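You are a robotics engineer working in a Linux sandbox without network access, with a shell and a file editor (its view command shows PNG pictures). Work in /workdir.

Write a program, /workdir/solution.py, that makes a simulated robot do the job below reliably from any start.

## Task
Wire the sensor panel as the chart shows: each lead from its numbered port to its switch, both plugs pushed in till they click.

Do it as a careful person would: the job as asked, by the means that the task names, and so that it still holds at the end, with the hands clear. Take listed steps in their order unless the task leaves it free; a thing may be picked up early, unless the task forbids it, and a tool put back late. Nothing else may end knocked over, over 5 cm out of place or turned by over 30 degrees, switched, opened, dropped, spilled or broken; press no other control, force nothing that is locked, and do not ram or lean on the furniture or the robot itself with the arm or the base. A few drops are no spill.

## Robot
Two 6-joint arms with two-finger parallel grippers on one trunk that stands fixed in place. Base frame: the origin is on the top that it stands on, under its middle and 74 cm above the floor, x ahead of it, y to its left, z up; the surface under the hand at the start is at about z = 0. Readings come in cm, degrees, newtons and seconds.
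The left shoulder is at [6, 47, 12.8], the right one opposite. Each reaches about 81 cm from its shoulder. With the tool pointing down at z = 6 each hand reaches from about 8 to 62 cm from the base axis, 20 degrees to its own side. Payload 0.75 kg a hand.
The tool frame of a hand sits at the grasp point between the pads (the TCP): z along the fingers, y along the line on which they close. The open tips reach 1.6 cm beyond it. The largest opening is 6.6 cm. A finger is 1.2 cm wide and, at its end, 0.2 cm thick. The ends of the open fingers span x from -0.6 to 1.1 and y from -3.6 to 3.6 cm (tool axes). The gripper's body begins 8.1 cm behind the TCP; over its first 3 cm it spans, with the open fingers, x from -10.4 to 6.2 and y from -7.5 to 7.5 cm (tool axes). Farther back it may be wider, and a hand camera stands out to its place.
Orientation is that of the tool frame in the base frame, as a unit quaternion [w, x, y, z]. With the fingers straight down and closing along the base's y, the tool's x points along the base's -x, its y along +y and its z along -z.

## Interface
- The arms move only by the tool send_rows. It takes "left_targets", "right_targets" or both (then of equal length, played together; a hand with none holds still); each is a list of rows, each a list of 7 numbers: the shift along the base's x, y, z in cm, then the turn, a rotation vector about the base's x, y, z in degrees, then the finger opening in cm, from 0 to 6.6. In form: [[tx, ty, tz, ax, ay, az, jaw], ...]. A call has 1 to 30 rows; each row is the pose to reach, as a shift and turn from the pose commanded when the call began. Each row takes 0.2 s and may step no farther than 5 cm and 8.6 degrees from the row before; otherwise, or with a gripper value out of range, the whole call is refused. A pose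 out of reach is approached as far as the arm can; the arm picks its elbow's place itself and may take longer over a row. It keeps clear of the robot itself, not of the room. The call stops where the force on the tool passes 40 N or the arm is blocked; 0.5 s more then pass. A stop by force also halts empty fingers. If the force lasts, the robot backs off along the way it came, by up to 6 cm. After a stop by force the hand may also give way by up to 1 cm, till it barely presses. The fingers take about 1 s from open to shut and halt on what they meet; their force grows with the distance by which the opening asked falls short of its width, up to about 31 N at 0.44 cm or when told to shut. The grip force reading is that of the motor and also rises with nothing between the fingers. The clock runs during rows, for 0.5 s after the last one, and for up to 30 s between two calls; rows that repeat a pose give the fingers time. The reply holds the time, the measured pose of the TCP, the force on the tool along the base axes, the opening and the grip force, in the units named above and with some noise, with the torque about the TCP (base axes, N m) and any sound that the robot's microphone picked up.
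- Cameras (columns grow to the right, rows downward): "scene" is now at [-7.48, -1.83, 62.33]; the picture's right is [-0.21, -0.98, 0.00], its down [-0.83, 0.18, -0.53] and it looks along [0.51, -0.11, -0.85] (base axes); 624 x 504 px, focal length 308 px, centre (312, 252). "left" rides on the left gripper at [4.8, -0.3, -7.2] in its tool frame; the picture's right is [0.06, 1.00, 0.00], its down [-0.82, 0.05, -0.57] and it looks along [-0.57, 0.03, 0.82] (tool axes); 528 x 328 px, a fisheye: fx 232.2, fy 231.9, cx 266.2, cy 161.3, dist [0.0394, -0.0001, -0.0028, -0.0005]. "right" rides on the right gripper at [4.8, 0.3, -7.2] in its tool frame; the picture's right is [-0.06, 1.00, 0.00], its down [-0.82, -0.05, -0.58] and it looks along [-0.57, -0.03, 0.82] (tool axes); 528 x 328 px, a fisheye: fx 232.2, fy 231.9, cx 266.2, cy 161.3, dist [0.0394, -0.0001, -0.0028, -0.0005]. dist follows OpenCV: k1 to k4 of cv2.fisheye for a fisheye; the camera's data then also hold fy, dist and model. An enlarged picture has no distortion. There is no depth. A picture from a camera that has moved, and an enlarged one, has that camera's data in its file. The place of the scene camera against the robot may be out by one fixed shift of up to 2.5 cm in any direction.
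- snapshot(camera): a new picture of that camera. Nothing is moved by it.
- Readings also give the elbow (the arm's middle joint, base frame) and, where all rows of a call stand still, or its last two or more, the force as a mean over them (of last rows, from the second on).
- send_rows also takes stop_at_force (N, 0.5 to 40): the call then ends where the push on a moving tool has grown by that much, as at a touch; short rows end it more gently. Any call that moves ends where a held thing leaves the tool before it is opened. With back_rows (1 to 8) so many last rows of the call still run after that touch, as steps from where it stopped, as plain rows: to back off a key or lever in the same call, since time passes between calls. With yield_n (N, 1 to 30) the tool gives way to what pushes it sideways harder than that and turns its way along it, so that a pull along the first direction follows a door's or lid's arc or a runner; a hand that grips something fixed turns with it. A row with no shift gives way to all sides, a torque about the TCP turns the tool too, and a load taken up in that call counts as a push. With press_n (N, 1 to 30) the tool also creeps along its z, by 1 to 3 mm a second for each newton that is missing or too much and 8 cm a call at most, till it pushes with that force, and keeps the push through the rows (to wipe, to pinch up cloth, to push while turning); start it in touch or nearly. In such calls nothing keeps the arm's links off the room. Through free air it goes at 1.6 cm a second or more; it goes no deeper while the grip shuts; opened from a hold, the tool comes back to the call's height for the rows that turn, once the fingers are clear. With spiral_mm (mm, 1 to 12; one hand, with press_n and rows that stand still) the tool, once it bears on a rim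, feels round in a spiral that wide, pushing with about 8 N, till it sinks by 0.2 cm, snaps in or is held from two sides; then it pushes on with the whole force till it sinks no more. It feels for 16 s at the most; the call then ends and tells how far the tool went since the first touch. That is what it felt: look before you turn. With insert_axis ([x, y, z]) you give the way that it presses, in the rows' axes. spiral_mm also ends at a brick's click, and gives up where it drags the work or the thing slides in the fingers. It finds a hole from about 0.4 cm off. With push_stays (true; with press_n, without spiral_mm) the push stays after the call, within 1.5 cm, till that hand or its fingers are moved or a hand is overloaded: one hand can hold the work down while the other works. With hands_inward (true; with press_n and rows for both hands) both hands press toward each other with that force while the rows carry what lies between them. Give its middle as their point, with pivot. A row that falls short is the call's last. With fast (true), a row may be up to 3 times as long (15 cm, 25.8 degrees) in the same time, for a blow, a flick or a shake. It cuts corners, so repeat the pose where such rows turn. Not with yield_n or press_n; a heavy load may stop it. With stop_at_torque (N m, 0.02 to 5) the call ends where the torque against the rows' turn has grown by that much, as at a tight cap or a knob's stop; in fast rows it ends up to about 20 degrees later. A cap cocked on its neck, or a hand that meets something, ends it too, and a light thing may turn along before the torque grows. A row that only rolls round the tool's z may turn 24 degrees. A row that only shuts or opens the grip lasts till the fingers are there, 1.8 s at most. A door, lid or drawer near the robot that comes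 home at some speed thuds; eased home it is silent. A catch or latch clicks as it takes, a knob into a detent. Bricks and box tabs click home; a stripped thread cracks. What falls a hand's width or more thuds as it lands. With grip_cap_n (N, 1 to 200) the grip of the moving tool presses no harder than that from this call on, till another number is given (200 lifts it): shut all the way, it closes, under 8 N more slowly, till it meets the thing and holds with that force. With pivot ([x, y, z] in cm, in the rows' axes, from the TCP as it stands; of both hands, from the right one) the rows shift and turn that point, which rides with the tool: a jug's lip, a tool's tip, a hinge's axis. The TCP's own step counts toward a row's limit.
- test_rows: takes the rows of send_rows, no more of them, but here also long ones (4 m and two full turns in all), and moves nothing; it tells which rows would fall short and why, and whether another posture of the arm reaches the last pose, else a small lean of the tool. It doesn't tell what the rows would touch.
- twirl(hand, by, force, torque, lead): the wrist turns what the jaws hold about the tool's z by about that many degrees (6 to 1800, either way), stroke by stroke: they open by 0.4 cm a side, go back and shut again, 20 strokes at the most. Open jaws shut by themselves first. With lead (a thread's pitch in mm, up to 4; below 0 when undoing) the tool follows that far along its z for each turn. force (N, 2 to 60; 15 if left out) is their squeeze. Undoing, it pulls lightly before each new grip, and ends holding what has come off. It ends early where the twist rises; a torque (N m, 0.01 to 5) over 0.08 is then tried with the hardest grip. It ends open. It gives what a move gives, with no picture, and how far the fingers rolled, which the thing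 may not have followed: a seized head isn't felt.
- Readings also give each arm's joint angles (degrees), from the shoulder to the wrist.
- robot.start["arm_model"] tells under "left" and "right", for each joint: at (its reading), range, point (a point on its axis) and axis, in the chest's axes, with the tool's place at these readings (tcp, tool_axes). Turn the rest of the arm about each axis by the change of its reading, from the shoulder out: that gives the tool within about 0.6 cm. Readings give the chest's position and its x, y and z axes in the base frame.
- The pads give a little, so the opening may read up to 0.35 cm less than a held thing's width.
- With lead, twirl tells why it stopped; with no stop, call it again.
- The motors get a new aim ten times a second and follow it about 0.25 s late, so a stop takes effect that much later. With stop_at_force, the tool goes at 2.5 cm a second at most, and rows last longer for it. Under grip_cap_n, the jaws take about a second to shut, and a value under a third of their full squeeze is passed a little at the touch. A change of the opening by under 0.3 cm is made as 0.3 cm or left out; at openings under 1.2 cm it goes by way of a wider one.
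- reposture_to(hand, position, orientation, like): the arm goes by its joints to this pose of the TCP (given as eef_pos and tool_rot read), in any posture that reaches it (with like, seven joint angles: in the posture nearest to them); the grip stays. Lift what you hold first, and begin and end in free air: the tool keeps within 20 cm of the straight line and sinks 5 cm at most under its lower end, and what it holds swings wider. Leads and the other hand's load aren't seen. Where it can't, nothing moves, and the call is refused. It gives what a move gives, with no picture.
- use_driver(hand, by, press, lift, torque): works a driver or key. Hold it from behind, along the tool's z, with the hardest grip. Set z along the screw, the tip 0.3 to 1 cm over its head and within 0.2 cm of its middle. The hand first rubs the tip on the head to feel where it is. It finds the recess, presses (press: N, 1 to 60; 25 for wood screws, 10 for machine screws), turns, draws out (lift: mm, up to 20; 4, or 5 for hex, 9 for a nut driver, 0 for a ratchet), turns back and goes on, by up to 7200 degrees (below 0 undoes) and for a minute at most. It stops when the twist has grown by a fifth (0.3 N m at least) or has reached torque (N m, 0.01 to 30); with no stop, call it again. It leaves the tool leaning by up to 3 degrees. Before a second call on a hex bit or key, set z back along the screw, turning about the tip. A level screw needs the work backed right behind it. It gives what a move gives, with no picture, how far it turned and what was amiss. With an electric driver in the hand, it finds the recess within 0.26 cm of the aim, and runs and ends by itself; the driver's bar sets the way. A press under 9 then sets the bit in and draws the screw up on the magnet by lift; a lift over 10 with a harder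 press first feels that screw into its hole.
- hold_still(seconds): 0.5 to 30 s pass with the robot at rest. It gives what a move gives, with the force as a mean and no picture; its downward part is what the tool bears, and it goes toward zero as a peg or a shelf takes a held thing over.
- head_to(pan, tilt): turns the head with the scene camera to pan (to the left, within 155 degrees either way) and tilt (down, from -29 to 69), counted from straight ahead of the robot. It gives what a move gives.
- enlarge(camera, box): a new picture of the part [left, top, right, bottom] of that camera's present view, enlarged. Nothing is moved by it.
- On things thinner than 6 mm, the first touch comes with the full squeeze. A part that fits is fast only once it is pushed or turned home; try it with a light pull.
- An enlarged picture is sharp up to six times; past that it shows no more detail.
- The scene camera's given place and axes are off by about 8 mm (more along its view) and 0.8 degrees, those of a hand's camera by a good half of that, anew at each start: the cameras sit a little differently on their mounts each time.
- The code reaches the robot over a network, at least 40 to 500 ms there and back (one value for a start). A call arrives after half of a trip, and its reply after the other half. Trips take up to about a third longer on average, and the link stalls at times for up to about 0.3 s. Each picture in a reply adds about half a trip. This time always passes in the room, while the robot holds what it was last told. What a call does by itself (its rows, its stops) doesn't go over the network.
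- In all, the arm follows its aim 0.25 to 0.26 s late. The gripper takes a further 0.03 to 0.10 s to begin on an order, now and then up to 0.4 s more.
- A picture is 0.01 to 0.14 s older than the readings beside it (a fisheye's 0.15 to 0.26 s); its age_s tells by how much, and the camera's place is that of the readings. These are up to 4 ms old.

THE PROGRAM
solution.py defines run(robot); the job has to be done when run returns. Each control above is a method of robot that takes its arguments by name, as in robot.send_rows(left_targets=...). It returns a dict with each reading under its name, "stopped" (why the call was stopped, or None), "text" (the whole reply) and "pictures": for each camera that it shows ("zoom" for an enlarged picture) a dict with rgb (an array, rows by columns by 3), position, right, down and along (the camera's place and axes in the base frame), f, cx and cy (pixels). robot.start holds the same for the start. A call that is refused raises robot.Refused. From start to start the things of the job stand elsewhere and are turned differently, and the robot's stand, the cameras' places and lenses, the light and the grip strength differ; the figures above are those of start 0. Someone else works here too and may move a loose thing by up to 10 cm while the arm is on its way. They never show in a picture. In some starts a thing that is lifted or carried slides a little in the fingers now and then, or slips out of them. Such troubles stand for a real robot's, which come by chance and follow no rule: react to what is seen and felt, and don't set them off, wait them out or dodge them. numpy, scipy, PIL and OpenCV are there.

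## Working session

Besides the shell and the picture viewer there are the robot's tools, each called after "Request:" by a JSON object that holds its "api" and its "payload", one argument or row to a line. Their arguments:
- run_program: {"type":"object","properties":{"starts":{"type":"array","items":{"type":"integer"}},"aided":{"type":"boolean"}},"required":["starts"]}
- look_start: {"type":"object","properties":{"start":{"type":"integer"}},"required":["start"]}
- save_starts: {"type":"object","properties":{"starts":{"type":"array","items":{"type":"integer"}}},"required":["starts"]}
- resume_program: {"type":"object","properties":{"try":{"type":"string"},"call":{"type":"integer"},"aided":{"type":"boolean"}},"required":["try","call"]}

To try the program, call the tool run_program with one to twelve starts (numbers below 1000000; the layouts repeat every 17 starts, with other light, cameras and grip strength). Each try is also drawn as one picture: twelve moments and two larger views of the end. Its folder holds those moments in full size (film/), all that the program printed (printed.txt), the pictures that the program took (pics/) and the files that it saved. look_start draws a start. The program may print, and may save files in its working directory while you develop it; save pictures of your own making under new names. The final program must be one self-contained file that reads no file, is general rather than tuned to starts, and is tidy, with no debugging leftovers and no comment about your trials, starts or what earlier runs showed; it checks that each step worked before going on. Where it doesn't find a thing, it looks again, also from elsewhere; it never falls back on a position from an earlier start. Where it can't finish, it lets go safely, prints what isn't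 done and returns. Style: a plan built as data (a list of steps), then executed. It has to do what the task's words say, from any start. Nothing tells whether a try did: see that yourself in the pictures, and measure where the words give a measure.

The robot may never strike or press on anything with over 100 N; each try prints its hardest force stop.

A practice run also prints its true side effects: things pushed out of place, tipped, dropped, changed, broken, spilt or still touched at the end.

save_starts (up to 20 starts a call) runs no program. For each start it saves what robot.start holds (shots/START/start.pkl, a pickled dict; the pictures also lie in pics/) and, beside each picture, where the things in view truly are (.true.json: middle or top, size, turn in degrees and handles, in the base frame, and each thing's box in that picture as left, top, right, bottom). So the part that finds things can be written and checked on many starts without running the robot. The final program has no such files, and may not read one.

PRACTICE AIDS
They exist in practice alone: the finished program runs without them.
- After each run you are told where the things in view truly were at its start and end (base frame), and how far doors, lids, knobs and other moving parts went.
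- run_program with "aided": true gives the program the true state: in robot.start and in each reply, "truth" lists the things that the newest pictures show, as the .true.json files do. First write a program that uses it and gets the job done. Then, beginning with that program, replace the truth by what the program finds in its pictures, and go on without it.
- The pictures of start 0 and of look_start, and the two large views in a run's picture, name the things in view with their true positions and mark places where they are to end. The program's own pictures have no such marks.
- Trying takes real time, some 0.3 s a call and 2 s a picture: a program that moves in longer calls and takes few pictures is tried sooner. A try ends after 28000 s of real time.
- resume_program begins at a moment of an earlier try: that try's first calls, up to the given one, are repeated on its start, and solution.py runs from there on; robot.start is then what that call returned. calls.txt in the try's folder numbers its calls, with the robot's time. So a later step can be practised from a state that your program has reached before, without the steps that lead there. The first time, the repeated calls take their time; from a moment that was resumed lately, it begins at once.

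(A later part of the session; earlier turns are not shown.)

```bash
cd /workdir && sed -n 400,728p src/f_job.py
```

```text
            if cost < np.inf:
                cost += crowding(litter, spot) + square_cost(panel, taker, spot)
            if cost < np.inf:
                cost += grasp_cost(panel, taker, Plug(spot.at(SPRING), spot.axis)) / 3
            return cost, pose

        cost, pose = cheapest(spots, work_out)
        if cost == np.inf:
            raise Trouble(f"no place to lay the {colour} plug")
        p, R = pose
        p[2] = max(p[2], 1.6)
        self.laid.append(p)
        note("lay", p, round(heading_of(R @ held.axis)))
        self.travel(hand, lifted(panel, p, TRAVEL_HEIGHT), R)
        hand.glide(p + 2 * UP, R)
        hand.learn_sag()
        hand.glide(p + 0.3 * UP, R, 0.6)
        hand.set_jaw(2.8)
        self.climb(hand)

    def tug_goal(self, colour, stuck, far_end, place, slack, grasp):
        """Cost and pose of the best place to draw a grasped piece of cord to, so that the stuck end comes to lie free."""
        def work_out(goal, turned, comes):
            cost = pose_cost(panel, hand.side, goal, turned, 3.0)
            if cost == np.inf or abs(inverse(hand.side, goal, turned)[5] - inverse(hand.side, p, R)[5]) > 120:
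                return np.inf, None
            return cost + min(grasp_cost(panel, taker, comes) for taker in self.hands), (goal, turned)

        hand, panel, start, end = grasp.hand, self.panel, grasp.plug.at(GRIP), stuck.at(GRIP)
        litter, fixed = self.other_leads(colour), self.other_leads(colour, fixed=True)
        (p, R), ways = grasp.pose(grasp.plug), []
        for x, y in product(range(9, 38, 2), range(-41, 42, 2)):
            middle = np.array([x, y, RADIUS])
            drawn = length(end - middle) - place
            if (4 < drawn < 24 and length(middle - far_end) < slack
                    and panel.gap(middle) > 7 and not in_the_way(fixed, start, middle)):
                comes = lying(end - drawn * unit(end - middle), heading_of(end - middle))
                turned = about(2, wrap(heading_of(end - middle) - heading_of(end - start))) @ R
                cost = ((drawn - 11) / 6) ** 2 + crowding(litter, comes) + 0.3 * max(10 - panel.gap(comes.origin), 0)
                bent = max(length(end - far_end) - length(comes.origin - far_end), 0)
                if bent < 4 or far_end[0] > 12:  # A bent lead springs straight, and could push its far end off the bench.
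                    cost += bent / 4 + 1.5 * in_the_way(litter, start, middle)
                    ways.append((cost, p + middle - start + UP, turned, comes))
        return cheapest(ways, work_out)

    def plan_tug(self, colour, ends):
        """The grasp of a cord and the pose to draw it to that best free one of its ends, rather the first; or None."""
        def work_out(grasp, *details):
            cost, pose = self.tug_goal(colour, *details, grasp) if self.can_reach(grasp) else (np.inf, None)
            return cost, (grasp, pose)

        cord, litter, ways = self.cords[colour], self.other_leads(colour), []
        for extra, (stuck, other) in ((0, ends), (2, ends[::-1])):
            arc, back = trace(cord, stuck.at(GRIP)), trace(cord, other.at(GRIP))
            for place in range(5, 31, 2) if stuck.origin[2] < 3 else ():
                piece = cord_at(cord, arc, place)
                rest = (back[np.abs(arc - place) < 0.8] + 2).min(initial=LEAD_SPAN - place)
                slack = np.inf if other.origin[2] < 3 else rest
                for heading, hand in product((0, 180), self.hands) if piece and slack > HANGING else ():
                    turned = lying(piece.at(GRIP), heading_of(piece.axis) + heading)
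                    for grasp in islice(grasps(self.panel, hand, turned, radius=CORD), 1):
                        cost = extra + abs(place - 7) / 4 + cramp(hand.side, *grasp.pose(turned)) / 2
                        cost += crowding(litter, turned) + grasp.cost + self.failures(grasp)
                        ways.append((cost, grasp, stuck, other.at(GRIP), place, slack))
        return cheapest(sorted(ways, key=lambda way: way[0])[:20], work_out)[1]

    def tug(self, colour, grasp, pose):
        """Take a piece of cord and draw it along the top to a pose."""
        hand, piece, panel = grasp.hand, grasp.plug, self.panel
        note("tug", colour, piece.at(GRIP), round(heading_of(piece.axis)), hand.side, grasp.skew, grasp.lean, grasp.roll, "gap", round(panel.gap(piece.at(GRIP)), 1), "to", pose[0])
        goal, turned = pose
        piece = find_cord(self.hover(grasp), colour, piece, 4.5)
        shift = piece.origin - grasp.plug.origin
        p, R = grasp.pose(piece)
        hand.prepare(p, R, -UP)
        hand.place(approach(panel, p - shift, R, 2.8) + shift, R, max(grasp.opening(), 4.0), share=1)
        view = hand.look(piece.at(GRIP) + box_corners([-3, -3, 0], [3, 3, 0]))
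        piece = find_cord(view, colour, piece, 2)
        p, R = grasp.pose(piece)
        note("   cord", shift, piece.origin - grasp.plug.origin)
        hand.place(approach(panel, p, R, 1.8), R, best_hold(view, colour, piece, grasp)[1])
        hand.touch_down(approach(panel, p, R, 0.8), R)
        hand.set_jaw(0)
        note("   shut", hand.width, hand.p - p)
        if hand.width < 0.2:
            raise Trouble(f"the fingers missed the {colour} cord")
        if panel.gap(hand.p) < 7:
            hand.glide(lifted(panel, hand.p, hand.p[2] + 0.6), R, 1)
        hand.glide(hand.p + 0.4 * (goal - hand.p) + 0.6 * UP, R)
        hand.glide(goal, turned, 1)
        hand.set_jaw(2.4)
        self.climb(hand)

    def find_socket(self, hand, colour, held, socket, roll):
        """Look along the held plug for the socket, told by its label or else by its place."""
        panel, normal = self.panel, self.panel.normal
        centre = panel.sockets[socket] + hand.panel_shift
        spacing = np.sort(np.linalg.norm(panel.sockets - panel.sockets[socket], axis=1))[1]
        for aside in (0, -1.2, 1.2, -2.2, 2.2):
            p, R = pose_for(held, Plug(centre - (TIP + 4) * normal - 0.9 * UP + aside * panel.left, normal), roll)
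            hand.prepare(p, R, normal)
            hand.place(p, R, share=1)
            held, view = self.look_at_held(hand, colour, held, [centre + 4.3 * UP])
            if held.score < 0.45 and not well_held(held):
                raise Trouble(f"the {colour} plug has turned in the fingers")
            for seen, facing, label in sockets_in(view, centre, normal, panel.labels):
                near = np.all(np.abs((seen - centre) @ np.c_[normal, panel.left, UP]) < [3, 0.45 * spacing, 2])
                if label == socket or (label is None and near):
                    return held, seen, facing
                if label is not None:
                    centre = seen + panel.sockets[socket] - panel.sockets[label]
        raise Trouble("the socket isn't where it was expected")

    def line_up(self, hand, colour, held, centre, facing, roll):
        """Bring the pin close before the hole; gives the pose at which it would touch."""
        R, doubts = pose_for(held, Plug(centre, facing), roll)[1], 0
        for step, (gap, drop) in enumerate([(2.2, 0.7), (0.9, 0), (0.4, 0), (0.3, 0), (0.3, 0), (0.3, 0)]):
            hand.place(centre - gap * facing - drop * UP - R @ held.at(TIP), R)
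            seen, view = self.look_at_held(hand, colour, held, [centre + 2 * UP])
            if drop:
                holes = view.hit(view.pixel(find_holes(view, centre)), centre, facing)
                *ring, score = fit_ring(view, min(holes, key=lambda hole: length(hole - centre), default=centre), facing, 2)
            else:
                *ring, score = fit_ring(view, centre, facing, 0.01, (0, 181))
            if min(seen.score, score) < 0.35:
                note("   ring doubt", round(score, 2))
                doubts += 1
                if doubts > 1:
                    raise Trouble("the pin or the socket can't be seen well")
                continue
            held, (centre, facing) = seen, ring
            if drop:
                R = pose_for(held, Plug(centre, facing), roll)[1]
            miss = centre - hand.in_room(held).at(TIP)
            aside = miss - (miss @ facing) * facing
            touch = hand.p + aside + (miss @ facing) * self.panel.normal
            note("   ring", centre, round(heading_of(facing), 1), round(pitch_of(facing), 1), round(score, 2), "miss", round(miss @ facing, 2), aside)
            if step >= 2 and length(aside) < 0.03 + 0.02 * step:
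                break
        return held, centre, touch, R

    def push_home(self, hand, held, touch, R):
        """Push straight in with a growing force; tells whether the plug clicked home."""
        normal, clicks = self.panel.normal, hand.clicks
        hand.glide(touch, R, 0.15)
        offset, steer = hand.sag + hand.way * BAND / 2, np.zeros(6)
        for force in range(2, 25, 2):
            depth = (hand.p - touch) @ normal
            if hand.clicks > clicks or (force > 8 and depth < 0.15):
                break
            line = inverse(hand.side, touch + depth * normal, R)
            steer -= 0.3 * (hand.joints - line)
            load = joint_torques(hand.side, line, held.at(GRIP), force * normal) / STIFFNESS
            aim = inverse(hand.side, touch + (depth + 0.2) * normal, R) + offset + load + steer
            try:
                hand.play([(hand.aim + aim) / 2, aim, aim])
            except Trouble:
                break
            note("   push", force, hand.p - touch, turn_vector(hand.R @ R.T), hand.clicks > clicks)
        hand.relax()
        return hand.clicks > clicks

    def insert(self, hand, colour, held, socket, roll, whole):
        """Carry a held plug to its socket and push it home; whole tells that its lead is to be lifted out first."""
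        panel = self.panel
        note("insert", colour, socket, hand.side, roll)
        centre = panel.sockets[socket] + hand.panel_shift
        p, R = pose_for(held, Plug(centre - (TIP + 5) * panel.normal, panel.normal), roll)
        (self.lift_out if whole else self.travel)(hand, lifted(panel, p, TRAVEL_HEIGHT), R)
        hand.glide(p, R)
        hand.learn_sag()
        held, centre, facing = self.find_socket(hand, colour, held, socket, roll)
        for _ in range(3):
            held, centre, touch, R = self.line_up(hand, colour, held, centre, facing, roll)
            if self.push_home(hand, held, touch, R):
                panel.plugged[socket], self.laid = colour, []
                self.first_outs.pop(socket, None)
                hand.set_jaw(2.1)
                hand.glide(hand.p - 3 * hand.R[:, 2], hand.R, 1)
                self.rise(hand)
                return
            hand.glide(touch - 2 * panel.normal, R, 0.5)
            held = self.look_at_held(hand, colour, held)[0]
        raise Trouble(f"the {colour} plug didn't click in")

    # ------------------------------------------------------------ the step for one plug

    def entry(self, hand, sockets, held=None):
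        """Cost, roll and socket of this hand's best way into one of these sockets, rather into the first."""
        ways = [(*best_entry(self.panel, hand, socket, held), socket) for socket in sockets]
        return min((cost + DETOUR / 2 * rank, roll, socket) for rank, (cost, roll, socket) in enumerate(ways))

    def choose_grasp(self, colour, ends, sockets):
        """The best grasp of one of these ends, or None; a hand that can't go on to a socket counts as a detour."""
        def cost(grasp):
            return grasp.cost + (detours[grasp.hand] if abs(grasp.lean - LEAN) < 10 else DETOUR)

        detours = {hand: min(self.entry(hand, sockets)[0], DETOUR) for hand in self.hands}
        choices = [grasp for hand, end in product(self.hands, ends) for grasp in islice(grasps(self.panel, hand, end), 8)]
        litter, fixed = self.other_leads(colour), self.other_leads(colour, fixed=True)
        for grasp in choices:
            buried = len(sockets) > 1 and in_the_way(fixed, grasp.plug.at(-2), grasp.plug.at(-9))
            grasp.cost += min(crowding(litter, grasp.plug) + 7 * buried, 9) + self.failures(grasp)
        return next(filter(self.can_reach, sorted(choices, key=cost)[:12]), None)

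    def reseat(self, colour, socket, whole):
        """Draw a plug out of its socket and push it in anew; whole tells that its lead is to be lifted out between."""
        panel = self.panel
        del panel.plugged[socket]
        try:
            grasp = self.choose_grasp(colour, [panel.seated(socket)], [socket])
            if not grasp:
                raise Trouble(f"the {colour} plug can't be taken in its socket")
            held = self.pick(colour, grasp)
        except Trouble:
            panel.plugged[socket] = colour
            raise
        self.unseated.discard(socket)
        self.insert(grasp.hand, colour, held, socket, best_entry(panel, grasp.hand, socket, held)[1], whole)

    def choose_lead(self, attempt):
        """Next is a loose lead that could be brushed off the bench's rear edge, or else the one nearest to the panel."""
        def rank(colour):
            cord, loose = self.cords[colour], colour not in self.panel.plugged.values()
            rear = np.percentile(cord[:, 0], 3) if loose and len(cord) else REAR
            gaps = [self.panel.gap(end.origin) for end in self.loose[colour]]
            return self.turns[colour], min(rear, REAR), np.mean(gaps or 0)

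        self.survey(attempt)
        note("ranks", {c[0]: np.round(rank(c), 1).tolist() for c, _ in self.open_sockets()})
        self.lead = min((colour for colour, _ in self.open_sockets()), key=rank, default=self.lead)
        self.turns[self.lead] += 1
        return True

    def plug_in(self, attempt, which):
        """Bring one end of the chosen lead into its socket, or else to a better place to start from."""
        panel, colour, socket = self.panel, self.lead, self.wiring[self.lead][which]
        note("== plug", colour, socket)
        self.survey(attempt // 3)
        if socket in self.unseated:
            print(f"The {colour} plug isn't home in its socket.")
            self.reseat(colour, socket, whole=False)
        if socket in panel.plugged:
            return True
        plug, other = self.ends(colour, socket)
        sockets = [socket] + [k for k in self.wiring[colour] if k != socket and k not in panel.plugged]
        behind_mast = len(sockets) == 1 and in_the_way(np.zeros((1, 2)), plug.at(GRIP), other.origin, 6.5)
        grasp = self.choose_grasp(colour, [end for end in (plug, other) if end.score and not behind_mast], sockets)
        if grasp and grasp.plug is other:
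            plug, other = other, plug
        if not grasp or grasp.cost > FAIR + 5 * self.tugs[colour]:
            self.tugs[colour] += 1
            tug = self.plan_tug(colour, (plug, other))
            if tug:
                self.tug(colour, *tug)
                return False
        if not grasp:
            if attempt > 3 and len(sockets) == 1:
                self.reseat(colour, self.wiring[colour][1 - which], whole=True)
                return False
            raise Trouble(f"the {colour} lead can't be taken where it lies")
        hand, taker = grasp.hand, min(self.hands, key=lambda hand: self.entry(hand, sockets))
        held = self.pick(colour, grasp, wary=self.tugs[colour] < 2)
        cost, roll, target = self.entry(hand, sockets, held)
        if held.score and hand.width < 1.45 and cost < DETOUR and well_held(held):
            self.insert(hand, colour, held, target, roll, whole=len(sockets) > 1)
        else:
            self.lay_down(hand, colour, held, plug, other, taker)
        return socket in panel.plugged

    def open_sockets(self):
        return [(colour, socket) for colour, pair in self.wiring.items() for socket in pair
                if socket not in self.panel.plugged or socket in self.unseated]


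# ---------------------------------------------------------------- the plan

SWITCH, PORT = 0, 1
FIRST_STEPS = [(Job.calibrate,), (Job.read_panel,), (Job.measure_panel,)]
LEAD_STEPS = [(Job.choose_lead,), (Job.plug_in, SWITCH), (Job.plug_in, PORT)]


def wiring_steps(job):
    """The steps for each lead that isn't done yet, and at last a check."""
    return LEAD_STEPS * len({colour for colour, _ in job.open_sockets()}) + [(Job.survey,)]


def execute(job, plan, attempts=8):
    """Do each step till it reports that it is done; gives the steps that never did."""
    failed = []
    for step in plan:
        action, *arguments = step
        for attempt in range(attempts):
            note("==", action.__name__, *arguments, attempt)
            try:
                if action(job, attempt, *arguments):
                    break
            except (Trouble, ValueError, job.robot.Refused) as trouble:
                print(f"{action.__name__}: {trouble}")
                note("!!", trouble)
                recover(job)
        else:
            failed.append(step)
    return failed


def recover(job):
    for attempt in range(4):
        try:
            return job.let_go(attempt)
        except (Trouble, job.robot.Refused) as trouble:
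            print(f"let_go: {trouble}")
            note("!!", trouble)


def run(robot):
    job = Job(robot)
    for step in FIRST_STEPS:
        if execute(job, [step]):
            print(f"Nothing is wired: {step[0].__name__} failed.")
            return
    for _ in range(3):
        if job.open_sockets():
            execute(job, wiring_steps(job))
    recover(job)
    for colour, socket in job.open_sockets():
        print(f"Not done: the {colour} lead isn't in socket {socket + 1} from the left.")
    if not job.open_sockets():
        print("All leads are plugged in as the chart shows.")
```

```bash
cd /workdir && cat src/e_grasp.py src/b_arm.py
```

```text
# ---------------------------------------------------------------- choosing poses

LEAN, TRAVEL_HEIGHT, HANG_HEIGHT, BITE = 28, 12.0, 53.0, 0.85
CORD, LEAD_SPAN, HANGING = 0.35, 44.0, 16.0  # A lead's radius, its reach, and how much of it hangs from a socket.
REAR = 1.5  # A loose lead that reaches back beyond this x may get brushed off the bench.
AHEAD = 16.0  # From this x on, a hand that holds a lead can turn freely.
SPRING = 6.0  # How far a bent cord may push its plug on when that is let go.
DETOUR, FAIR = 9.0, 6.5  # Costs: of passing a lead to the other hand, and of the worst grasp that is tried without a tug.


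@dataclass
class Grasp:
    """A way to take a plug or a cord: the tool is turned from its heading by skew, leans along it and rolls about it."""
    hand: Hand
    skew: float
    lean: float
    roll: float
    plug: Plug = None
    radius: float = RADIUS
    cost: float = 0.0

    def opening(self, narrow=False):
        """The opening with which the fingers come down; in a socket a plug has close neighbours."""
        skew, play = np.radians(abs(self.skew)), 0.7 if narrow or self.plug.origin[2] > 3 else 1.3
        return 2 * self.radius / np.cos(skew) + 1.3 * np.tan(skew) + play

    def pose(self, plug, along=GRIP):
        """The pose at which the pads close on the plug with the fingertips down on the top."""
        R = tool(heading_of(plug.axis) + self.skew, self.lean + np.clip(pitch_of(plug.axis), -28, 10), self.roll)
        lowest = (box_corners([-0.52, -0.85, 1.6], [0.5, 0.85, 1.6]) @ R[2]).min()
        return plug.at(along) - R @ [0.3, 0, (lowest + BITE) / R[2, 2]], R


def awkwardness(skew, lean, roll):
    return (skew / 16) ** 2 + ((lean - LEAN) / 10) ** 2 + (roll / 9) ** 2


WAYS = sorted([*product((0, -10, 10, -20, 20, -32, 32, -45, 45), (LEAN, 22, 35, 12, 42, 0), (0, -8, 8, -15, 15)),
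               *product((-20, 20, -32, 32), (35, 42), (-22, 22)), *product((0, -20, 20), (-12, -24), (0,))],
              key=lambda way: awkwardness(*way))


def lifted(panel, p, height):
    """A place at this height over p, drawn back if the panel is close."""
    return np.r_[p[:2], height] - np.clip(9 - panel.gap(p), 0, 3) * panel.normal


def approach(panel, p, R, distance):
    """A place on the way down to a grasp; close to the panel the hand comes aslant."""
    return p + distance * unit(UP - R[2, 1] * R[:, 1]) - np.clip(4.5 - panel.gap(p), 0, max(distance - 1.8, 0)) * panel.normal


def grasp_room(panel, p, R, opening):
    """The least room that the gripper has at a grasp and on its way down to it."""
    stages = [(0, opening)] + [(1.8, opening), (2.8, max(opening, 4.0))] * int(panel.gap(p) < 7)
    return min(panel.clearance(gripper_points(approach(panel, p, R, distance), R, jaw)) for distance, jaw in stages)


def pose_cost(panel, side, p, R, opening, shift=0.0):
    """What speaks against working at this pose; infinite where the arm can't get there or the gripper has no room."""
    q = inverse(side, p, R)
    behind_mast = p[0] < 13 and p[1] * np.sign(SHOULDERS[side][1]) < -7
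    if leeway(q) < 1 or behind_mast:
        return np.inf
    above = inverse(side, lifted(panel, p - shift, TRAVEL_HEIGHT) + shift, R)
    room = grasp_room(panel, p - shift, R, opening)
    if leeway(above) < -3 or abs(above[5] - q[5]) > 90 or room < 0.5:
        return np.inf
    return 3 * max(2.2 - room, 0) ** 2 + (max(8 - leeway(q), 0) / 5) ** 2 + max(2 - p[0], 0)


def grasps(panel, hand, plug, shift=0.0, radius=RADIUS):
    """The grasps of a lying plug or piece of cord by this hand, the least awkward first."""
    found = []
    for way in WAYS:
        found.sort(key=lambda grasp: grasp.cost)
        while found and found[0].cost <= awkwardness(*way):
            yield found.pop(0)
        grasp = Grasp(hand, *way, plug, radius)
        grasp.cost = awkwardness(*way) + pose_cost(panel, hand.side, *grasp.pose(plug), grasp.opening(), shift)
        if grasp.cost < np.inf:
            found.append(grasp)
    yield from sorted(found, key=lambda grasp: grasp.cost)


def square_cost(panel, hand, plug):
    """What speaks against taking a plug squarely, even if it comes to lie a little turned."""
    return sum(pose_cost(panel, hand.side, *Grasp(hand, skew, LEAN, 0).pose(plug), 3.0) for skew in (0, -15, 15))


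def grasp_cost(panel, hand, plug):
    """What speaks against taking a plug that may come to lie about here, by the best of a few grasps."""
    ways = [Grasp(hand, *way) for way in WAYS[:30:3]]
    costs = sorted(awkwardness(way.skew, way.lean, way.roll) + pose_cost(panel, hand.side, *way.pose(plug), 3.0)
                   for way in ways)
    return np.minimum(costs[:4], 15).mean() + max(26 - length((plug.origin - SHOULDERS[hand.side])[:2]), 0)


def pose_for(held, target, roll=0.0):
    """The tool's pose that brings a held plug to the target."""
    R = tool(heading_of(target.axis), LEAN)
    R = turn(roll * target.axis) @ aligning(R @ held.axis, target.axis) @ R
    return target.origin - R @ held.origin, R


def usual_hold(grasp, along=GRIP):
    """How a plug lies in the hand once the pads have closed on it and squared it."""
    plug = Plug(np.zeros(3), level(0))
    p, R = Grasp(grasp.hand, 0, grasp.lean, grasp.roll).pose(plug, along)
    return Plug(-p @ R, plug.axis @ R)


def well_held(held):
    """Whether a plug sits in the fingers so that it can be pushed, and the socket seen past it."""
    grip = held.at((0.3 - held.origin[0]) / min(held.axis[0], -0.1))
    return (17 < pitch_of(held.axis) < 39 and abs(held.axis[1]) < 0.15
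            and grip[2] < 1.6 and -2.3 < (grip - held.origin) @ held.axis < -0.2)


def best_entry(panel, hand, socket, held=None):
    """Cost and roll of the best way for this hand to push a plug into a socket."""
    held = held or usual_hold(Grasp(hand, 0, LEAN, 0))
    ways = []
    for roll in (0, -8, 8, -16, 16, -24, 24):
        p, R = pose_for(held, panel.seated(socket), roll)
        room = panel.clearance(gripper_points(p, R, 2.0))
        reach = min(leeway(inverse(hand.side, p + step, R))
                    for step in (0 * UP, (TRAVEL_HEIGHT - p[2]) * UP - 7 * panel.normal))
        cost = (roll / 10) ** 2 + (max(10 - reach, 0) / 4) ** 2 + 3 * max(1 - room, 0) ** 2
        ways.append((cost if reach > 1 and room > 0.3 else np.inf, roll))
    return min(ways)


def crowding(litter, plug):
    """What speaks against taking or laying a plug here, for the other leads that lie close."""
    points = plug.at(np.array([-3.0, -2, -1, 0, 1]))[:, :2]
    distance = np.linalg.norm(points[:, None] - litter, axis=-1).min(1, initial=9)
    return float(np.sum([0.4, 1, 1, 1, 0.4] * np.clip(2.4 - distance, 0, None) ** 2) / 2)


def best_hold(view, colour, plug, grasp):
    """The place along the plug and the opening at which the fingers keep best clear of other leads."""
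    others = view.other_colours(colour)
    forward_, left = level(heading_of(plug.axis) + grasp.skew), level(heading_of(plug.axis) + grasp.skew + 90)
    ways = []
    for along, narrow in product((GRIP, GRIP + 0.5, GRIP - 0.5), (False, True)):
        reach = grasp.opening(narrow) / 2 + 0.4
        a, b = np.meshgrid(np.linspace(-1, 0.7, 10), np.r_[np.arange(0.75, reach, 0.1), -np.arange(0.75, reach, 0.1)])
        points = plug.at(along) + a[..., None] * forward_ + b[..., None] * left - 0.3 * UP
        area = sample(others, view.pixel(points)).sum() * 0.019
        ways.append((area + 0.08 * abs(along - GRIP) + 0.06 * narrow, along, grasp.opening(narrow)))
    note("   hold", np.array(min(ways)))
    return min(ways)[1:]


def cheapest(ways, work_out):
    """The best of ways given as (cost, *details), as (cost, result); work_out(*details) adds a cost and a result."""
    best = np.inf, None
    for cost, *details in sorted(ways, key=lambda way: way[0]):
        if cost >= best[0]:
            break
        further, result = work_out(*details)
        if cost + further < best[0]:
            best = cost + further, result
    return best


def in_the_way(litter, start, goal, room=1.3):
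    """Whether any of these points lies close to the straight way along the top from start to goal."""
    way, points = (goal - start)[:2], litter - start[:2]
    nearest = np.outer(np.clip(points @ way / (way @ way + 1e-9), 0, 1), way)
    return bool(np.any(np.linalg.norm(points - nearest, axis=1) < room))


def lying(middle, heading):
    """A plug that lies level with its middle over this place."""
    return Plug(np.r_[middle[:2], RADIUS] - GRIP * level(heading), level(heading))


def trace(points, start):
    """How far along a cord each of its points lies from the given place; it may be hidden for a short way, or by the mast."""
    apart, by_mast = cdist(points, points), np.linalg.norm(points, axis=1) < 8
    part = connected_components(apart < 1.3)[1]
    bridged = ((apart < 6) | (by_mast[:, None] & by_mast)) & (part[:, None] != part)
    steps = np.where(apart < 1.3, apart, 1.5 * apart * bridged)
    return dijkstra(steps, indices=np.argmin(np.linalg.norm(points - start[:2], axis=1)))


def cord_at(points, arc, place):
    """The piece of a traced cord at a place along it, as a plug that points on along the cord; None where it is hidden."""
    behind, here, ahead = (points[np.abs(arc - place - k) < 0.8] for k in (-1.5, 0, 1.5))
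    if any(len(part) < 2 or length(np.ptp(part, axis=0)) > 3 for part in (behind, here, ahead)):
        return None
    return lying(here.mean(0), heading_of(ahead.mean(0) - behind.mean(0)))


def cord_points(view, colour, allowed):
    """Where a colour covers the top, specks aside, as points on a grid."""
    labels = ndimage.label(view.mask(colour, 0.09), np.ones((3, 3)))[0]
    points = view.hit(np.argwhere((labels > 0) & (np.bincount(labels.ravel())[labels] > 15))[:, ::-1], 0.4 * UP)
    return np.unique(np.round(points[allowed(points), :2] / 0.4), axis=0) * 0.4


def find_cord(view, colour, piece, reach):
    """A piece of cord, shifted sideways to where a hand's camera sees it."""
    mask = view.mask(colour) & (view.hsv[..., 2] > 0.25 * (colour in WOODY))
    points = view.hit(np.argwhere(depth_in(mask) > 0.1 * view.scale(piece.at(GRIP)))[:, ::-1], RADIUS * UP) - piece.at(GRIP)
    left = across(piece.axis)[0]
    aside = points[np.abs(points @ piece.axis) < 1] @ left
    if not np.any(np.abs(aside) < reach):
        raise Trouble(f"the {colour} cord isn't where it was")
    nearest = aside[np.argmin(np.abs(aside))]
    return Plug(piece.origin + aside[np.abs(aside - nearest) < 1].mean() * left, piece.axis)
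# ---------------------------------------------------------------- the arm and what is in its way

SHOULDERS = {"left": np.array([6.0, 47.0, 12.8]), "right": np.array([6.0, -47.0, 12.8])}
UPPER_ARM, FOREARM, HAND, KINK, WIDE = 30.594, 30.0, 19.97, 11.31, 6.6
LIMITS = np.array([[-170, -98, 46, -120, 15, -165], [170, 66, 168, 120, 120, 165]])


def forward(side, q):
    swing = about(2, q[0])
    forearm = swing @ about(1, q[1] + q[2])
    R = forearm @ about(2, q[3]) @ about(1, q[4]) @ about(2, q[5])
    elbow = SHOULDERS[side] + UPPER_ARM * (swing @ about(1, q[1] + KINK))[:, 2]
    return elbow + FOREARM * forearm[:, 2] + HAND * R[:, 2], R


def arm_joints(side, wrist):
    """The first three joints for a place of the wrist; straight toward it where it is too far."""
    w = wrist - SHOULDERS[side]
    d = np.clip(length(w), 5, UPPER_ARM + FOREARM - 1e-3)
    upper, fore = np.degrees(np.arccos([(d * d + UPPER_ARM ** 2 - FOREARM ** 2) / (2 * d * UPPER_ARM),
                                        (d * d + FOREARM ** 2 - UPPER_ARM ** 2) / (2 * d * FOREARM)]))
    return np.array([heading_of(w), 90 - pitch_of(unit(w)) - upper - KINK, upper + fore + KINK])


def inverse(side, p, R):
    q = arm_joints(side, p - HAND * R[:, 2])
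    M = (about(2, q[0]) @ about(1, q[1] + q[2])).T @ R
    return np.r_[q, np.degrees([np.arctan2(M[1, 2], M[0, 2]), np.arccos(M[2, 2]), np.arctan2(M[2, 1], -M[2, 0])])]


def leeway(q):
    """How far the joints are from their nearest limit."""
    return min((q - LIMITS[0]).min(), (LIMITS[1] - q).min())


def cramp(side, p, R):
    """How much too close the wrist comes to its own shoulder's axis to work with ease."""
    return max(22 - length((p - HAND * R[:, 2] - SHOULDERS[side])[:2]), 0)


def joint_torques(side, q, point, force):
    """What the joints must give, in N m, to push with a force at a point of the tool's frame."""
    def place(joints):
        p, R = forward(side, joints)
        return p + R @ point

    return np.array([(place(q + k) - place(q)) @ force for k in 0.01 * np.eye(6)]) / np.radians(0.01) / 100


def block(low, high):
    """Points at most 2 cm apart that fill a box."""
    return list(product(*(np.linspace(a, b, int((b - a) / 2) + 2) for a, b in zip(low, high))))


GRIPPER_BODY = np.array(block([-2.3, -7.6, -10.6], [2.8, 7.6, -8]) + block([-11, -2.4, -14.5], [-4, 2.4, -9.5])
                        + block([3.8, -1.2, -9.7], [6.2, 1.2, -7]) + block([-3, -3, -23], [3, 3, -11]))
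FINGER = np.array([(x, y, z)
                   for z, y, xs in [(1.6, 0.2, (-0.22, 0.8)), (0.6, 0.55, (-0.4, 0.95)), (-0.4, 1.0, (-0.6, 1.1)),
                                    (-2, 1.7, (-1.1, 1.5)), (-4, 2.55, (-1.8, 1.9)), (-6, 2.7, (-2.4, 2.4))] for x in xs])
POSTS = ([((0, 0), 5.0, 4.0), ((0, 0), 3.0, 70.0)]
         + [(s[:2], r, h) for s in SHOULDERS.values() for r, h in ((11.3, 15.0), (7.5, 22.0))])


def gripper_points(p, R, opening):
    """Points of the gripper's body, of its fingers and of the gap between them."""
    finger = FINGER + [0, opening / 2, 0]
    return p + np.vstack([GRIPPER_BODY, *(finger * [1, side, 1] for side in (-1, -0.35, 0.35, 1))]) @ R.T


class Panel:
    """The row of sockets from left to right, what is plugged in, and the room that all of it takes."""

    def __init__(self, sockets, normal, labels):
        self.sockets, self.normal, self.labels = sockets, normal, labels
        self.left = across(normal)[0]
        self.plugged = {}

    def local(self, points):
        """Depth behind the face, place to the left of the first socket, and height."""
        return (points - self.sockets[0] * [1, 1, 0]) @ np.array([self.normal, self.left, UP]).T

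    def gap(self, points):
        return -self.local(points)[..., 0]

    def seated(self, socket):
        """The pose of a plug that is home in a socket."""
        return Plug(self.sockets[socket] - COLLAR * self.normal, self.normal)

    def hides(self, camera, points):
        """Whether the panel's boxes stand between the camera and these points."""
        eye, far = self.local(camera), self.local(points)
        crossing = eye + (far - eye) * (eye[0] / (eye[0] - far[:, :1]))
        end = self.local(self.sockets[-1])[1]
        return (far[:, 0] > 0) & (crossing[:, 2] > 0.9) & (crossing[:, 1] < 3.4) & (crossing[:, 1] > end - 3.4)

    def clearance(self, points):
        """The least distance from these points to the panel, its chart, its plugs and the robot's posts."""
        places = self.local(self.sockets)[:, 1]
        boxes = [([0, places[-1] - 2.7, 2.2], [5, 2.7, 10.7]), ([1, places[-1] - 2, 2.2], [5, 2, 12.7]),
                 ([3.5, places[-1] - 6.5, 0], [5, 6.5, 13.5]), ([6, places[-1] - 8, 0], [60, 4, 40])]
        boxes += [([-4.6, places[k] - 0.6, 4.2], [0, places[k] + 0.6, 5.6]) for k in self.plugged]
        low, high = np.moveaxis(np.array(boxes), 1, 0)
        local = self.local(points)[:, None]
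        outside = np.linalg.norm(np.maximum(np.maximum(low - local, local - high), 0), axis=-1).min()
        return min([outside] + [np.maximum(np.linalg.norm(points[:, :2] - centre, axis=1) - radius, points[:, 2] - top).min()
                                for centre, radius, top in POSTS])


BOWS = np.array([[0, 0, 0], [-4, 0, 3], [0, 0, 7], [-8, 0, 6], [6, 0, 4], [-6, 0, 0], [-12, 0, 12], [10, 0, 10], [0, 0, 18],
                 [0, 7, 5], [0, -7, 5], [-12, 0, 0]])


def route(side, start, end, panel):
    """Joint rows through free air: the wrist goes straight or in a bow, and turns evenly, early or late."""
    def room(q):
        p, R = forward(side, q)
        return -9 if p[2] < lowest or leeway(q) < least else panel.clearance(gripper_points(p, R, WIDE)) if panel else 9

    poses = forward(side, start), forward(side, end)
    a, b = (p - HAND * R[:, 2] for p, R in poses)
    lowest, least = min(8, *(p[2] - 1 for p, _ in poses)), min(-6, leeway(start) - 2, leeway(end) - 2)
    count = int(max(length(b - a) / 2.8, np.abs(end - start).max() / 6, 2))
    for wanted, pace, bow in product((2, 0.5), (0, 0.3, -0.3), BOWS):
        wanted = min(wanted, room(start) - 0.3, room(end) - 0.3)
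        path = [np.r_[arm_joints(side, a + t * (b - a) + np.sin(np.pi * t) * bow),
                      start[3:] + (t + pace * np.sin(np.pi * t)) * (end - start)[3:]]
                for t in np.arange(1, count + 1) / count]
        if all(room(q) > wanted for q in path[:-1]):
            return path
    raise Trouble("no free way for the arm")
```

```bash
cd /workdir && cat dev/offline.py; echo ------; cat dev/t_adv.py; echo ------; cat dev/x6.py; echo -----; cat src/dev.py src/hooks.py src/all.py; sed -n 405,495p runs/062_start3006/calls.txt | awk '{printf "%s:%s:%s ", $1,$2,$4} END {print ""}'
```

```text
exec(open('/workdir/src/all.py').read())
import pics,pickle,re,glob
class FakeRobot:
    class Refused(Exception): pass
    def __init__(s): s.start=pickle.load(open(sorted(glob.glob('/workdir/shots/*/start.pkl'))[0],'rb'))
def offline(run, n, plugged, gaze=0):
    """Job after the survey whose zooms are the first two after call n."""
    log=open(pics.folder(run)+'/log.txt').read()
    m=re.search(r"wiring (\{.*\}) \[(.*)\] (\S+)",log); wiring=eval(m[1]); first=np.array(m[2].split(),float); normal=level(float(m[3]))
    shift=np.array(re.search(r"scene shift \[(.*?)\]",log)[1].split(),float)
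    job=Job(FakeRobot()); job.wiring=wiring
    ys=np.array([0,8,16.5,19.9,23.3,30.1,33.5,42,49.5,57])
    job.panel=Panel(first+shift-np.outer(ys,across(normal)[0]),normal,None); job.panel.plugged=dict(plugged)
    T=pics.table(run); ks=[k for k in sorted(T) if k>n][:2]
    views=[View(pics.picture(run,k),shift) for k in ks]
    job.park=lambda:None; job.turn_head=lambda g:None; job.first_gaze=0; job.zoom=lambda a,b:views.pop(0); job.can_reach=lambda g:True; job.check_seating=lambda measure:None
    job.survey(1)
    return job
BGR=dict(orange=(0,128,255),yellow=(0,200,200),green=(0,160,0),blue=(255,80,0),purple=(200,0,160))
def topmap(job,marks=()):
    im=np.full((330,620,3),255,np.uint8); P=lambda p:(int(310-6*p[1]),int(320-6*p[0]))
    for g in range(-50,51,10):
        cv2.line(im,P((0,g)),P((50,g)),(225,)*3); cv2.line(im,P((g,-50)),P((g,50)),(225,)*3)
    for c,pts in job.cords.items():
        for p in pts: cv2.circle(im,P(p),1,BGR[c],-1)
    for s in job.panel.sockets: cv2.circle(im,P(s),3,(0,0,0),1)
    for m in marks: cv2.drawMarker(im,P(m),(0,0,0),cv2.MARKER_TILTED_CROSS,8)
    return im
from PIL import Image
def first_pic(r,s):
    run=pics.folder(r); j=json.load(open(f'{run}/pics/000_{s}.json')); j['rgb']=np.array(Image.open(f'{run}/pics/000_{s}.png').convert('RGB')); return j
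def true_panel(r):
    log=open(pics.folder(r)+'/log.txt').read(); T=pics.table(r); g=View(first_pic(r,'scene')).gains()
    m=re.search(r"\[(\d+)\] wiring (\{.*\}) \[(.*)\] (\S+)",log); n=int(m[1]); f0=np.array(m[3].split(),float)
    vs=[View(pics.picture(r,k),0,g) for k in (n-2,n-1)]
    found,normal=find_sockets(vs,f0+[0,-25,2]); shift=np.array(re.search(r"scene shift \[(.*?)\]",log)[1].split(),float)
    return Panel(np.array([c for c,_ in found])+shift,normal,None),shift,g
------
exec(open('/workdir/src/all.py').read())
import time
ys=np.array([0,-8,-16.5,-19.9,-23.3,-30.1,-33.5,-42,-49.5,-57])
class Hd:
    def __init__(s,side): s.side=side
    def go(s,q): s.joints=q; s.p,s.R=forward(s.side,q)
    def glide(s,p,R,step=1): s.go(inverse(s.side,p,R))
    def follow(s,path,jaw=None): s.go(path[-1]); s.least=min(s.least,*(P.clearance(gripper_points(*forward(s.side,q),2.0)) for q in path))
    sweep=follow
    def can_follow(s,path): return True
rng=np.random.default_rng(int(sys.argv[1])); fails=Counter(); n=0; t0=time.time(); worst=[]
while time.time()-t0<100:
    P=Panel(np.c_[np.full(10,rng.choice([33.9,38.9,43.9])+rng.normal()*.5),rng.choice([15,20,25,30,35])+ys,np.full(10,5.)],level(0),[])
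    P.plugged={k:1 for k in range(10) if rng.random()<.5}
    h=Hd(rng.choice(['left','right'])); plug=lying([rng.uniform(-6,22),rng.uniform(-40,40)],rng.uniform(-180,180))
    g=next(grasps(P,h,plug),None)
    if not g: continue
    job=Job.__new__(Job); job.panel=P
    p,R=g.pose(plug); p=lifted(P,p+rng.normal(size=3)*.7,12); q=inverse(h.side,p,R)
    home=inverse(h.side,np.array([24,np.sign(SHOULDERS[h.side][1])*49,27]),tool(0,0))
    try: route(h.side,home,q,P)
    except Trouble: continue
    k=rng.integers(10); c,roll=best_entry(P,h,k)
    if c>9: continue
    n+=1
    pp,RR=pose_for(usual_hold(Grasp(h,0,LEAN,0)),Plug(P.sockets[k]-(TIP+5)*P.normal,P.normal),roll); pp=lifted(P,pp,12)
    for name in ('old lift','lift','old travel','travel'):
        h.go(q); h.least=9
        if name.startswith('old'): job.advance=lambda h:None
        else: job.__dict__.pop('advance',None)
        try:
            if 'lift' in name: job.lift_out(h,pp,RR)
            else: job.advance(h); job.travel(h,pp,RR)
            if h.least<0: fails[name+' touch']+=1; print('touch',name,h.side,P.sockets[0],p,round(heading_of(plug.axis)),round(h.least,1),k)
        except Trouble:
            fails[name]+=1; print(name,h.side,P.sockets[0],p,round(heading_of(plug.axis)),g.skew,g.lean,g.roll,round(g.cost,1),k,h.p)
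print(n,fails)
------

def run(robot):
    robot.start.setdefault("pictures", {})
    for s in ("left", "right", "scene"):
        robot.start["pictures"][s] = robot.snapshot(camera=s)["pictures"][s]
    job = Job(robot)
    ys=np.array([0,-8,-16.5,-19.9,-23.3,-30.1,-33.5,-42,-49.5,-57])
    job.panel=Panel(np.c_[np.full(10,33.9),20+ys,np.full(10,5.)],level(0),[])
    job.panel.plugged={k:1 for k in (1,2,3,5,6,7,8,9)}
    hand=job.hands[0]
    hand.jaw=0; hand.sag=np.array([0,-1.,-1,0,0,0]); hand.aim=hand.joints+hand.sag
    robot.head_to(pan=10,tilt=69)
    play=hand.play
    def spy(*a,**k):
        play(*a,**k); robot.snapshot(camera="scene"); note("at", hand.p, hand.joints, hand.width)
    hand.play=spy
    P=job.panel
    if MODE=='lift':
        pp,RR=pose_for(usual_hold(Grasp(hand,0,LEAN,0)),Plug(P.sockets[0]-(TIP+5)*P.normal,P.normal),0)
        job.lift_out(hand,lifted(P,pp,12),RR)
    job.let_go(0)
    robot.snapshot(camera="scene")
-----
import pickle, glob, json
np.set_printoptions(precision=2,suppress=True,linewidth=200)
def draw(view,pts,col=(255,0,255),im=None,k=1):
    if im is None: im=cv2.resize(view.rgb,None,fx=k,fy=k,interpolation=cv2.INTER_CUBIC)
    for p in np.reshape(pts,(-1,2)): cv2.circle(im,tuple(np.round(((p+.5)*k-.5)*8).astype(int).tolist()),10,col,-1,cv2.LINE_AA,3)
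    return im
def save(n,im): cv2.imwrite(n,np.ascontiguousarray(im[...,::-1]))
LAST=[]
def note(*a): LAST.append(a)

# dev hooks
np.set_printoptions(precision=2, suppress=True, linewidth=250)
STATE = dict(n=0, t=0, truth=None)
def note(*a):
    with open('log.txt', 'a') as f: print(f"[{STATE['n']}]", *[round(float(x), 2) if isinstance(x, (float, np.floating)) else x for x in a], file=f)
class Spy:
    def __init__(s, robot): s.r = robot; s.start = robot.start; s.Refused = robot.Refused
    def __getattr__(s, k):
        f = getattr(s.r, k)
        def call(**kw):
            r = f(**kw); STATE['n'] += 1; STATE['t'] = r.get('t', STATE['t']); STATE['truth'] = r.get('truth') or STATE['truth']
            ex = [l for l in r['text'].split('\n') if 'joints allow' not in l and not l.startswith(('left_', 'right_', 't:', 'chest', 'head ', 'stops so far', 'every row'))]
            if k in ('send_rows', 'test_rows') and ex: note('   **', ex)
            return r
        return call
_run = run
def run(robot):
    import traceback
    try: _run(Spy(robot))
    except Exception: note(traceback.format_exc()); raise
    finally: note('end t', STATE['t'])
import sys; sys.path.insert(0,'/workdir')
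import glob as _g
for _f in sorted(_g.glob('/workdir/src/[a-z]_*.py'))+['/workdir/src/dev.py']: exec(compile(open(_f).read(),_f,'exec'))
405:553.0:send_rows 406:554.6:send_rows 407:555.8:send_rows 408:560.0:send_rows 409:560.1:enlarge 410:560.2:enlarge 411:560.4:enlarge 412:561.0:enlarge 413:561.5:enlarge 414:562.0:enlarge 415:562.2:enlarge 416:562.4:enlarge 417:563.0:enlarge 418:563.4:enlarge 419:564.2:test_rows 420:566.7:test_rows 421:567.0:test_rows 422:567.1:test_rows 423:567.3:test_rows 424:567.4:test_rows 425:567.5:test_rows 426:567.6:test_rows 427:567.8:test_rows 428:567.9:test_rows 429:568.0:test_rows 430:568.2:test_rows 431:568.3:test_rows 432:568.4:test_rows 433:568.6:test_rows 434:568.7:test_rows 435:568.8:test_rows 436:568.9:test_rows 437:569.0:test_rows 438:569.2:test_rows 439:569.4:test_rows 440:575.4:send_rows 441:576.8:send_rows 442:576.9:enlarge 443:579.2:send_rows 444:579.3:enlarge 445:581.2:send_rows 446:582.6:send_rows 447:583.6:send_rows 448:584.6:send_rows 449:585.6:send_rows 450:586.6:send_rows 451:587.6:send_rows 452:588.6:send_rows 453:589.8:send_rows 454:591.2:send_rows 455:592.2:send_rows 456:594.0:send_rows 457:594.1:test_rows 458:595.7:send_rows 459:601.8:send_rows 460:601.9:enlarge 461:602.0:enlarge 462:602.2:enlarge 463:602.8:enlarge 464:603.3:enlarge 465:604.0:test_rows 466:610.1:send_rows 467:611.5:send_rows 468:611.6:enlarge 469:611.9:test_rows 470:614.1:send_rows 471:614.2:enlarge 472:616.2:send_rows 473:617.8:send_rows 474:618.8:send_rows 475:620.6:send_rows 476:620.7:enlarge 477:621.1:test_rows 478:623.3:send_rows 479:629.9:send_rows 480:631.7:send_rows 481:633.2:send_rows 482:635.8:send_rows 483:638.2:send_rows 484:639.2:send_rows 485:641.0:send_rows 486:642.3:send_rows 487:642.4:test_rows 488:644.5:send_rows 489:649.8:send_rows 490:649.9:enlarge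 491:650.0:enlarge 492:650.2:enlarge 493:650.8:enlarge 494:651.1:enlarge 495:651.9:test_rows 
```

```bash
cd /workdir && cat src/d_hand.py; cat dev/surveys.py
```

```text
# ---------------------------------------------------------------- one hand

BAND = np.array([0.5, 1.8, 1.1, 0.5, 0.6, 0.5])  # How far each joint's aim can move before friction lets it follow.
STIFFNESS = np.array([1.1, 2.5, 4.1, 0.45, 1.25, 0.18])  # N m for each degree that a joint lags.
MOST_SAG = np.array([2, 3, 3, 6, 4, 6])


class Hand:
    """An arm with soft joints: each rests at its aim, less its sag and the slack of its friction."""

    def __init__(self, robot, side):
        self.robot, self.side, self.clicks = robot, side, 0
        self.read(robot.start)
        self.aim, self.jaw = self.joints, min(self.width, WIDE)
        self.sag, self.slack, self.way = np.zeros(6), np.zeros(6), np.ones(6)
        self.lens = robot.start["pictures"][side]
        view = View(self.lens)
        self.mount, self.camera_axes = (view.position - self.p) @ self.R, self.R.T @ view.axes
        self.gains = view.gains()
        self.camera_shift = np.zeros(3)
        self.panel_shift = np.zeros(3)

    def read(self, reply):
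        self.p = np.array(reply[f"{self.side}_eef_pos"], float)
        self.R = Rotation.from_quat(np.roll(reply[f"{self.side}_tool_rot"], -1)).as_matrix()
        self.width, self.force = reply[f"{self.side}_gripper_width"], reply[f"{self.side}_force"]
        self.joints, self.flipped = inverse(self.side, self.p, self.R), reply[f"{self.side}_joint angles"][5] < 0
        self.clicks += len(re.findall("^heard.*snap", reply["text"], re.M))

    def targets(self, aims):
        """Joint aims as the argument of a call; the turn is counted on past half a circle."""
        origin, turned = forward(self.side, self.aim)
        rows, spin = [], np.zeros(3)
        for q in aims:
            p, R = forward(self.side, q)
            short = turn_vector(R @ turned.T)
            spin = short if short @ spin > -90 ** 2 else short - 360 * unit(short)
            rows.append(np.r_[p - origin, spin, self.jaw].tolist())
        return {f"{self.side}_targets": rows}

    def can_follow(self, path):
        aims = [q + self.sag for q in path[::-(len(path) // 30 + 1)][::-1]]
        return "fall short" not in self.robot.test_rows(**self.targets(aims))["text"]

    def play(self, aims, jaw=None):
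        """Send joint aims as rows; a stop is raised as Trouble."""
        self.jaw = self.jaw if jaw is None else jaw
        rows = []
        for last, q in zip([self.aim, *aims], aims):
            (a, Ra), (b, Rb) = forward(self.side, last), forward(self.side, q)
            parts = int(max(length(b - a) / 4.2, length(turn_vector(Rb @ Ra.T)) / 7.5)) + 1
            rows += list(np.linspace(last, q, parts + 1)[1:])
        while rows:
            count = 30 if all(length(row[3:6]) < 170 for row in self.targets(rows[:30])[f"{self.side}_targets"]) else 22
            part, rows = rows[:count], rows[count:]
            reply = self.robot.send_rows(**self.targets(part))
            for q in part:
                self.slack, self.aim = np.clip(self.slack + q - self.aim, -BAND / 2, BAND / 2), q
            self.read(reply)
            if reply["stopped"] or "out of reach" in reply["text"]:
                self.aim, self.slack = self.joints, np.zeros(6)
                raise Trouble(reply["stopped"] or f"the {self.side} arm fell short")

    def set_jaw(self, jaw):
        self.play([self.aim], jaw)

    def learn_sag(self, share=1.0):
        self.sag = np.clip(self.sag + share * (self.aim - self.slack - self.joints - self.sag), -MOST_SAG, MOST_SAG)

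    def follow(self, path, jaw=None):
        """Go along joint rows through free air."""
        self.play([q + self.sag for q in path + path[-1:]], jaw)
        self.learn_sag()

    def sweep(self, path):
        """Go along joint rows with a gentle start and stop, so that what hangs from the hand swings little."""
        path = np.array([self.joints, *path])
        places = (1 - np.cos(np.linspace(0, np.pi, 30)[1:])) / 2 * (len(path) - 1)
        self.follow(list(np.transpose([np.interp(places, range(len(path)), joint) for joint in path.T])))

    def glide(self, p, R, step=1.5, jaw=None):
        """Go straight to a pose."""
        count = int(length(p - self.p) / step) + 1
        spin = turn_vector(R @ self.R.T)
        path = [inverse(self.side, self.p + t * (p - self.p), turn(t * spin) @ self.R)
                for t in np.arange(1, count + 1) / count]
        if np.abs(np.diff([self.joints] + path, axis=0)).max() > 60 or min(q[4] for q in path) < min(5, self.joints[4] - 1):
            raise Trouble("the wrist would have to turn over")
        going = path[-1] - self.joints
        slack = np.where(np.abs(going) > 0.15, np.sign(going) * BAND / 2, self.slack)
        self.play([q + self.sag + slack for q in path + path[-1:]], jaw)

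    def prepare(self, p, R, direction):
        """Have each joint settle from the side on which it will go on along this direction."""
        self.way = np.where(inverse(self.side, p + 0.3 * direction, R) > inverse(self.side, p, R), 1, -1)

    def place(self, p, R, jaw=None, share=0.5):
        """Come to rest exactly at a pose in free air, each joint from its prepared side."""
        goal = inverse(self.side, p, R)
        aim = goal + self.sag + self.way * BAND / 2
        behind = aim - self.way * (BAND + 0.4) * ((goal - self.joints) * self.way < 0.3 + BAND / 2 - self.way * self.slack)
        count = int(np.abs(behind - self.aim).max() / 2.5) + 1
        self.play([*np.linspace(self.aim, behind, count + 1)[1:],
                   *(behind + t * (aim - behind) for t in (0, 0.45, 0.8, 1, 1))], jaw)
        self.learn_sag(share)
        note("   place", self.p - p, turn_vector(self.R @ R.T), "sag", self.sag)

    def unflip(self, p, R):
        """Go to a pose high in free air, and bring a wrist that has bent over backward round again."""
        orientation, like = np.roll(Rotation.from_matrix(R).as_quat(), 1), np.insert(inverse(self.side, p, R), 2, 0)
        self.read(self.robot.reposture_to(hand=self.side, position=p.tolist(),
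                                          orientation=orientation.tolist(), like=like.tolist()))
        self.aim, self.sag, self.slack = self.joints, np.zeros(6), np.zeros(6)

    def relax(self):
        """Take the push out of the arm."""
        self.play(list(np.linspace(self.aim, self.joints + self.sag, 5)[1:]))

    def look(self, points, margin=12):
        """An enlarged picture from the hand's camera that takes in these points."""
        local = ((np.reshape(points, (-1, 3)) - self.p) @ self.R - self.mount - self.camera_shift) @ self.camera_axes
        angle = np.arccos(unit(local)[:, 2])
        radius = angle * np.polyval([*self.lens["dist"][::-1], 1], angle ** 2)
        uv = unit(local[:, :2]) * radius[:, None] * self.lens["f"] + [self.lens["cx"], self.lens["cy"]]
        size = np.array(self.lens["rgb"].shape[1::-1])
        half = np.clip(np.ptp(uv, axis=0).max() / 2 + margin, 45, size.min() / 2 - 4)
        middle = np.clip((uv.min(0) + uv.max(0)) / 2, half, size - half)
        reply = self.robot.enlarge(camera=self.side, box=[int(b) for b in np.r_[middle - half, middle + half]])
        return View(reply["pictures"]["zoom"], self.R @ self.camera_shift, self.gains)

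    def find_fingers(self):
        """The shift of the camera that the open fingers show, and how well they fit their picture."""
        view = self.look(self.p + box_corners([-0.6, -3.3, -0.4], [0.8, 3.3, 1.6]) @ self.R.T, 25)
        shift, score = fit_fingers(view, self.p, self.R, self.width)
        note("calibrate", self.side, shift, score)
        return self.camera_shift + shift, score

    def touch_down(self, p, R):
        """Go to a pose just over the top, then on down till the fingertips rest on it, even as they shut."""
        def sink(depth):
            self.play([inverse(self.side, p - depth * UP, R) + self.sag + self.slack] * 2)
            note("   touch", depth, self.p[2] - p[2] + depth, self.force[2])
            return self.p[2] - p[2] + depth, self.force[2]

        self.glide(p, R, 0.5)
        least_lag, least_force = self.p[2] - p[2], self.force[2]
        for depth in np.arange(0.2, 2.1, 0.2):
            lag, force = sink(depth)
            if (lag > min(least_lag + 0.45, 0.8) or force > 22
                    or (lag > least_lag + 0.15 and force > min(least_force + 4, 11))):
                break
            least_lag, least_force = min(lag, least_lag), min(force, least_force)
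        if force > 15:
            sink(depth - 0.2)
        elif abs(R[2, 1]) > 0.1:
            lift = max(self.width - 1.5, 0) / 2 * abs(R[2, 1])
            self.set_jaw(1.5)
            sink(depth + lift)

    def in_hand(self, plug):
        return Plug((plug.origin - self.p) @ self.R, plug.axis @ self.R, plug.score)

    def in_room(self, held):
        return Plug(self.p + self.R @ held.origin, self.R @ held.axis, held.score)
# montage of the head camera's survey pictures: surveys.py RUN from to [cols]
import sys,json,cv2,numpy as np
sys.path.insert(0,'/workdir')
exec(open('/workdir/src/all.py').read())
import pics
r=sys.argv[1]; T=pics.table(r); J={n:json.load(open(f[:-4]+'.json')) for n,f in T.items()}
times={int(l.split()[0]):float(l.split()[1]) for l in open(pics.folder(r)+'/calls.txt')}
wide=[n for n,j in J.items() if j['position'][2]>45 and j['f']<900 and int(sys.argv[2])<=n<=int(sys.argv[3])]
pairs=[(a,a+1) for a in wide if a+1 in wide and a-1 not in wide]
X,Y=np.meshgrid(np.arange(50,-16,-0.25),np.arange(52,-52,-0.25),indexing='ij'); P=np.stack([X,Y,0*X+0.5],-1); ims=[]
for a,b in pairs:
    im=np.zeros(P.shape,np.float32)
    for n,half in ((a,Y>=0),(b,Y<0)):
        v=View(pics.picture(r,n)); uv=v.pixel(P); ok=half&v.inside(uv); im[ok]=sample(v.rgb,uv)[ok]
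    im=np.ascontiguousarray(im[...,::-1]).astype(np.uint8); cv2.putText(im,f'{a} {times[a]:.0f}s',(3,14),0,0.5,(255,0,255),2); ims.append(im)
c=int(sys.argv[4]) if len(sys.argv)>4 else 4
ims+=[0*ims[0]]*(-len(ims)%c)
cv2.imwrite('/workdir/v/a.png',np.vstack([np.hstack(ims[i:i+c]) for i in range(0,len(ims),c)])); print(pairs)
```

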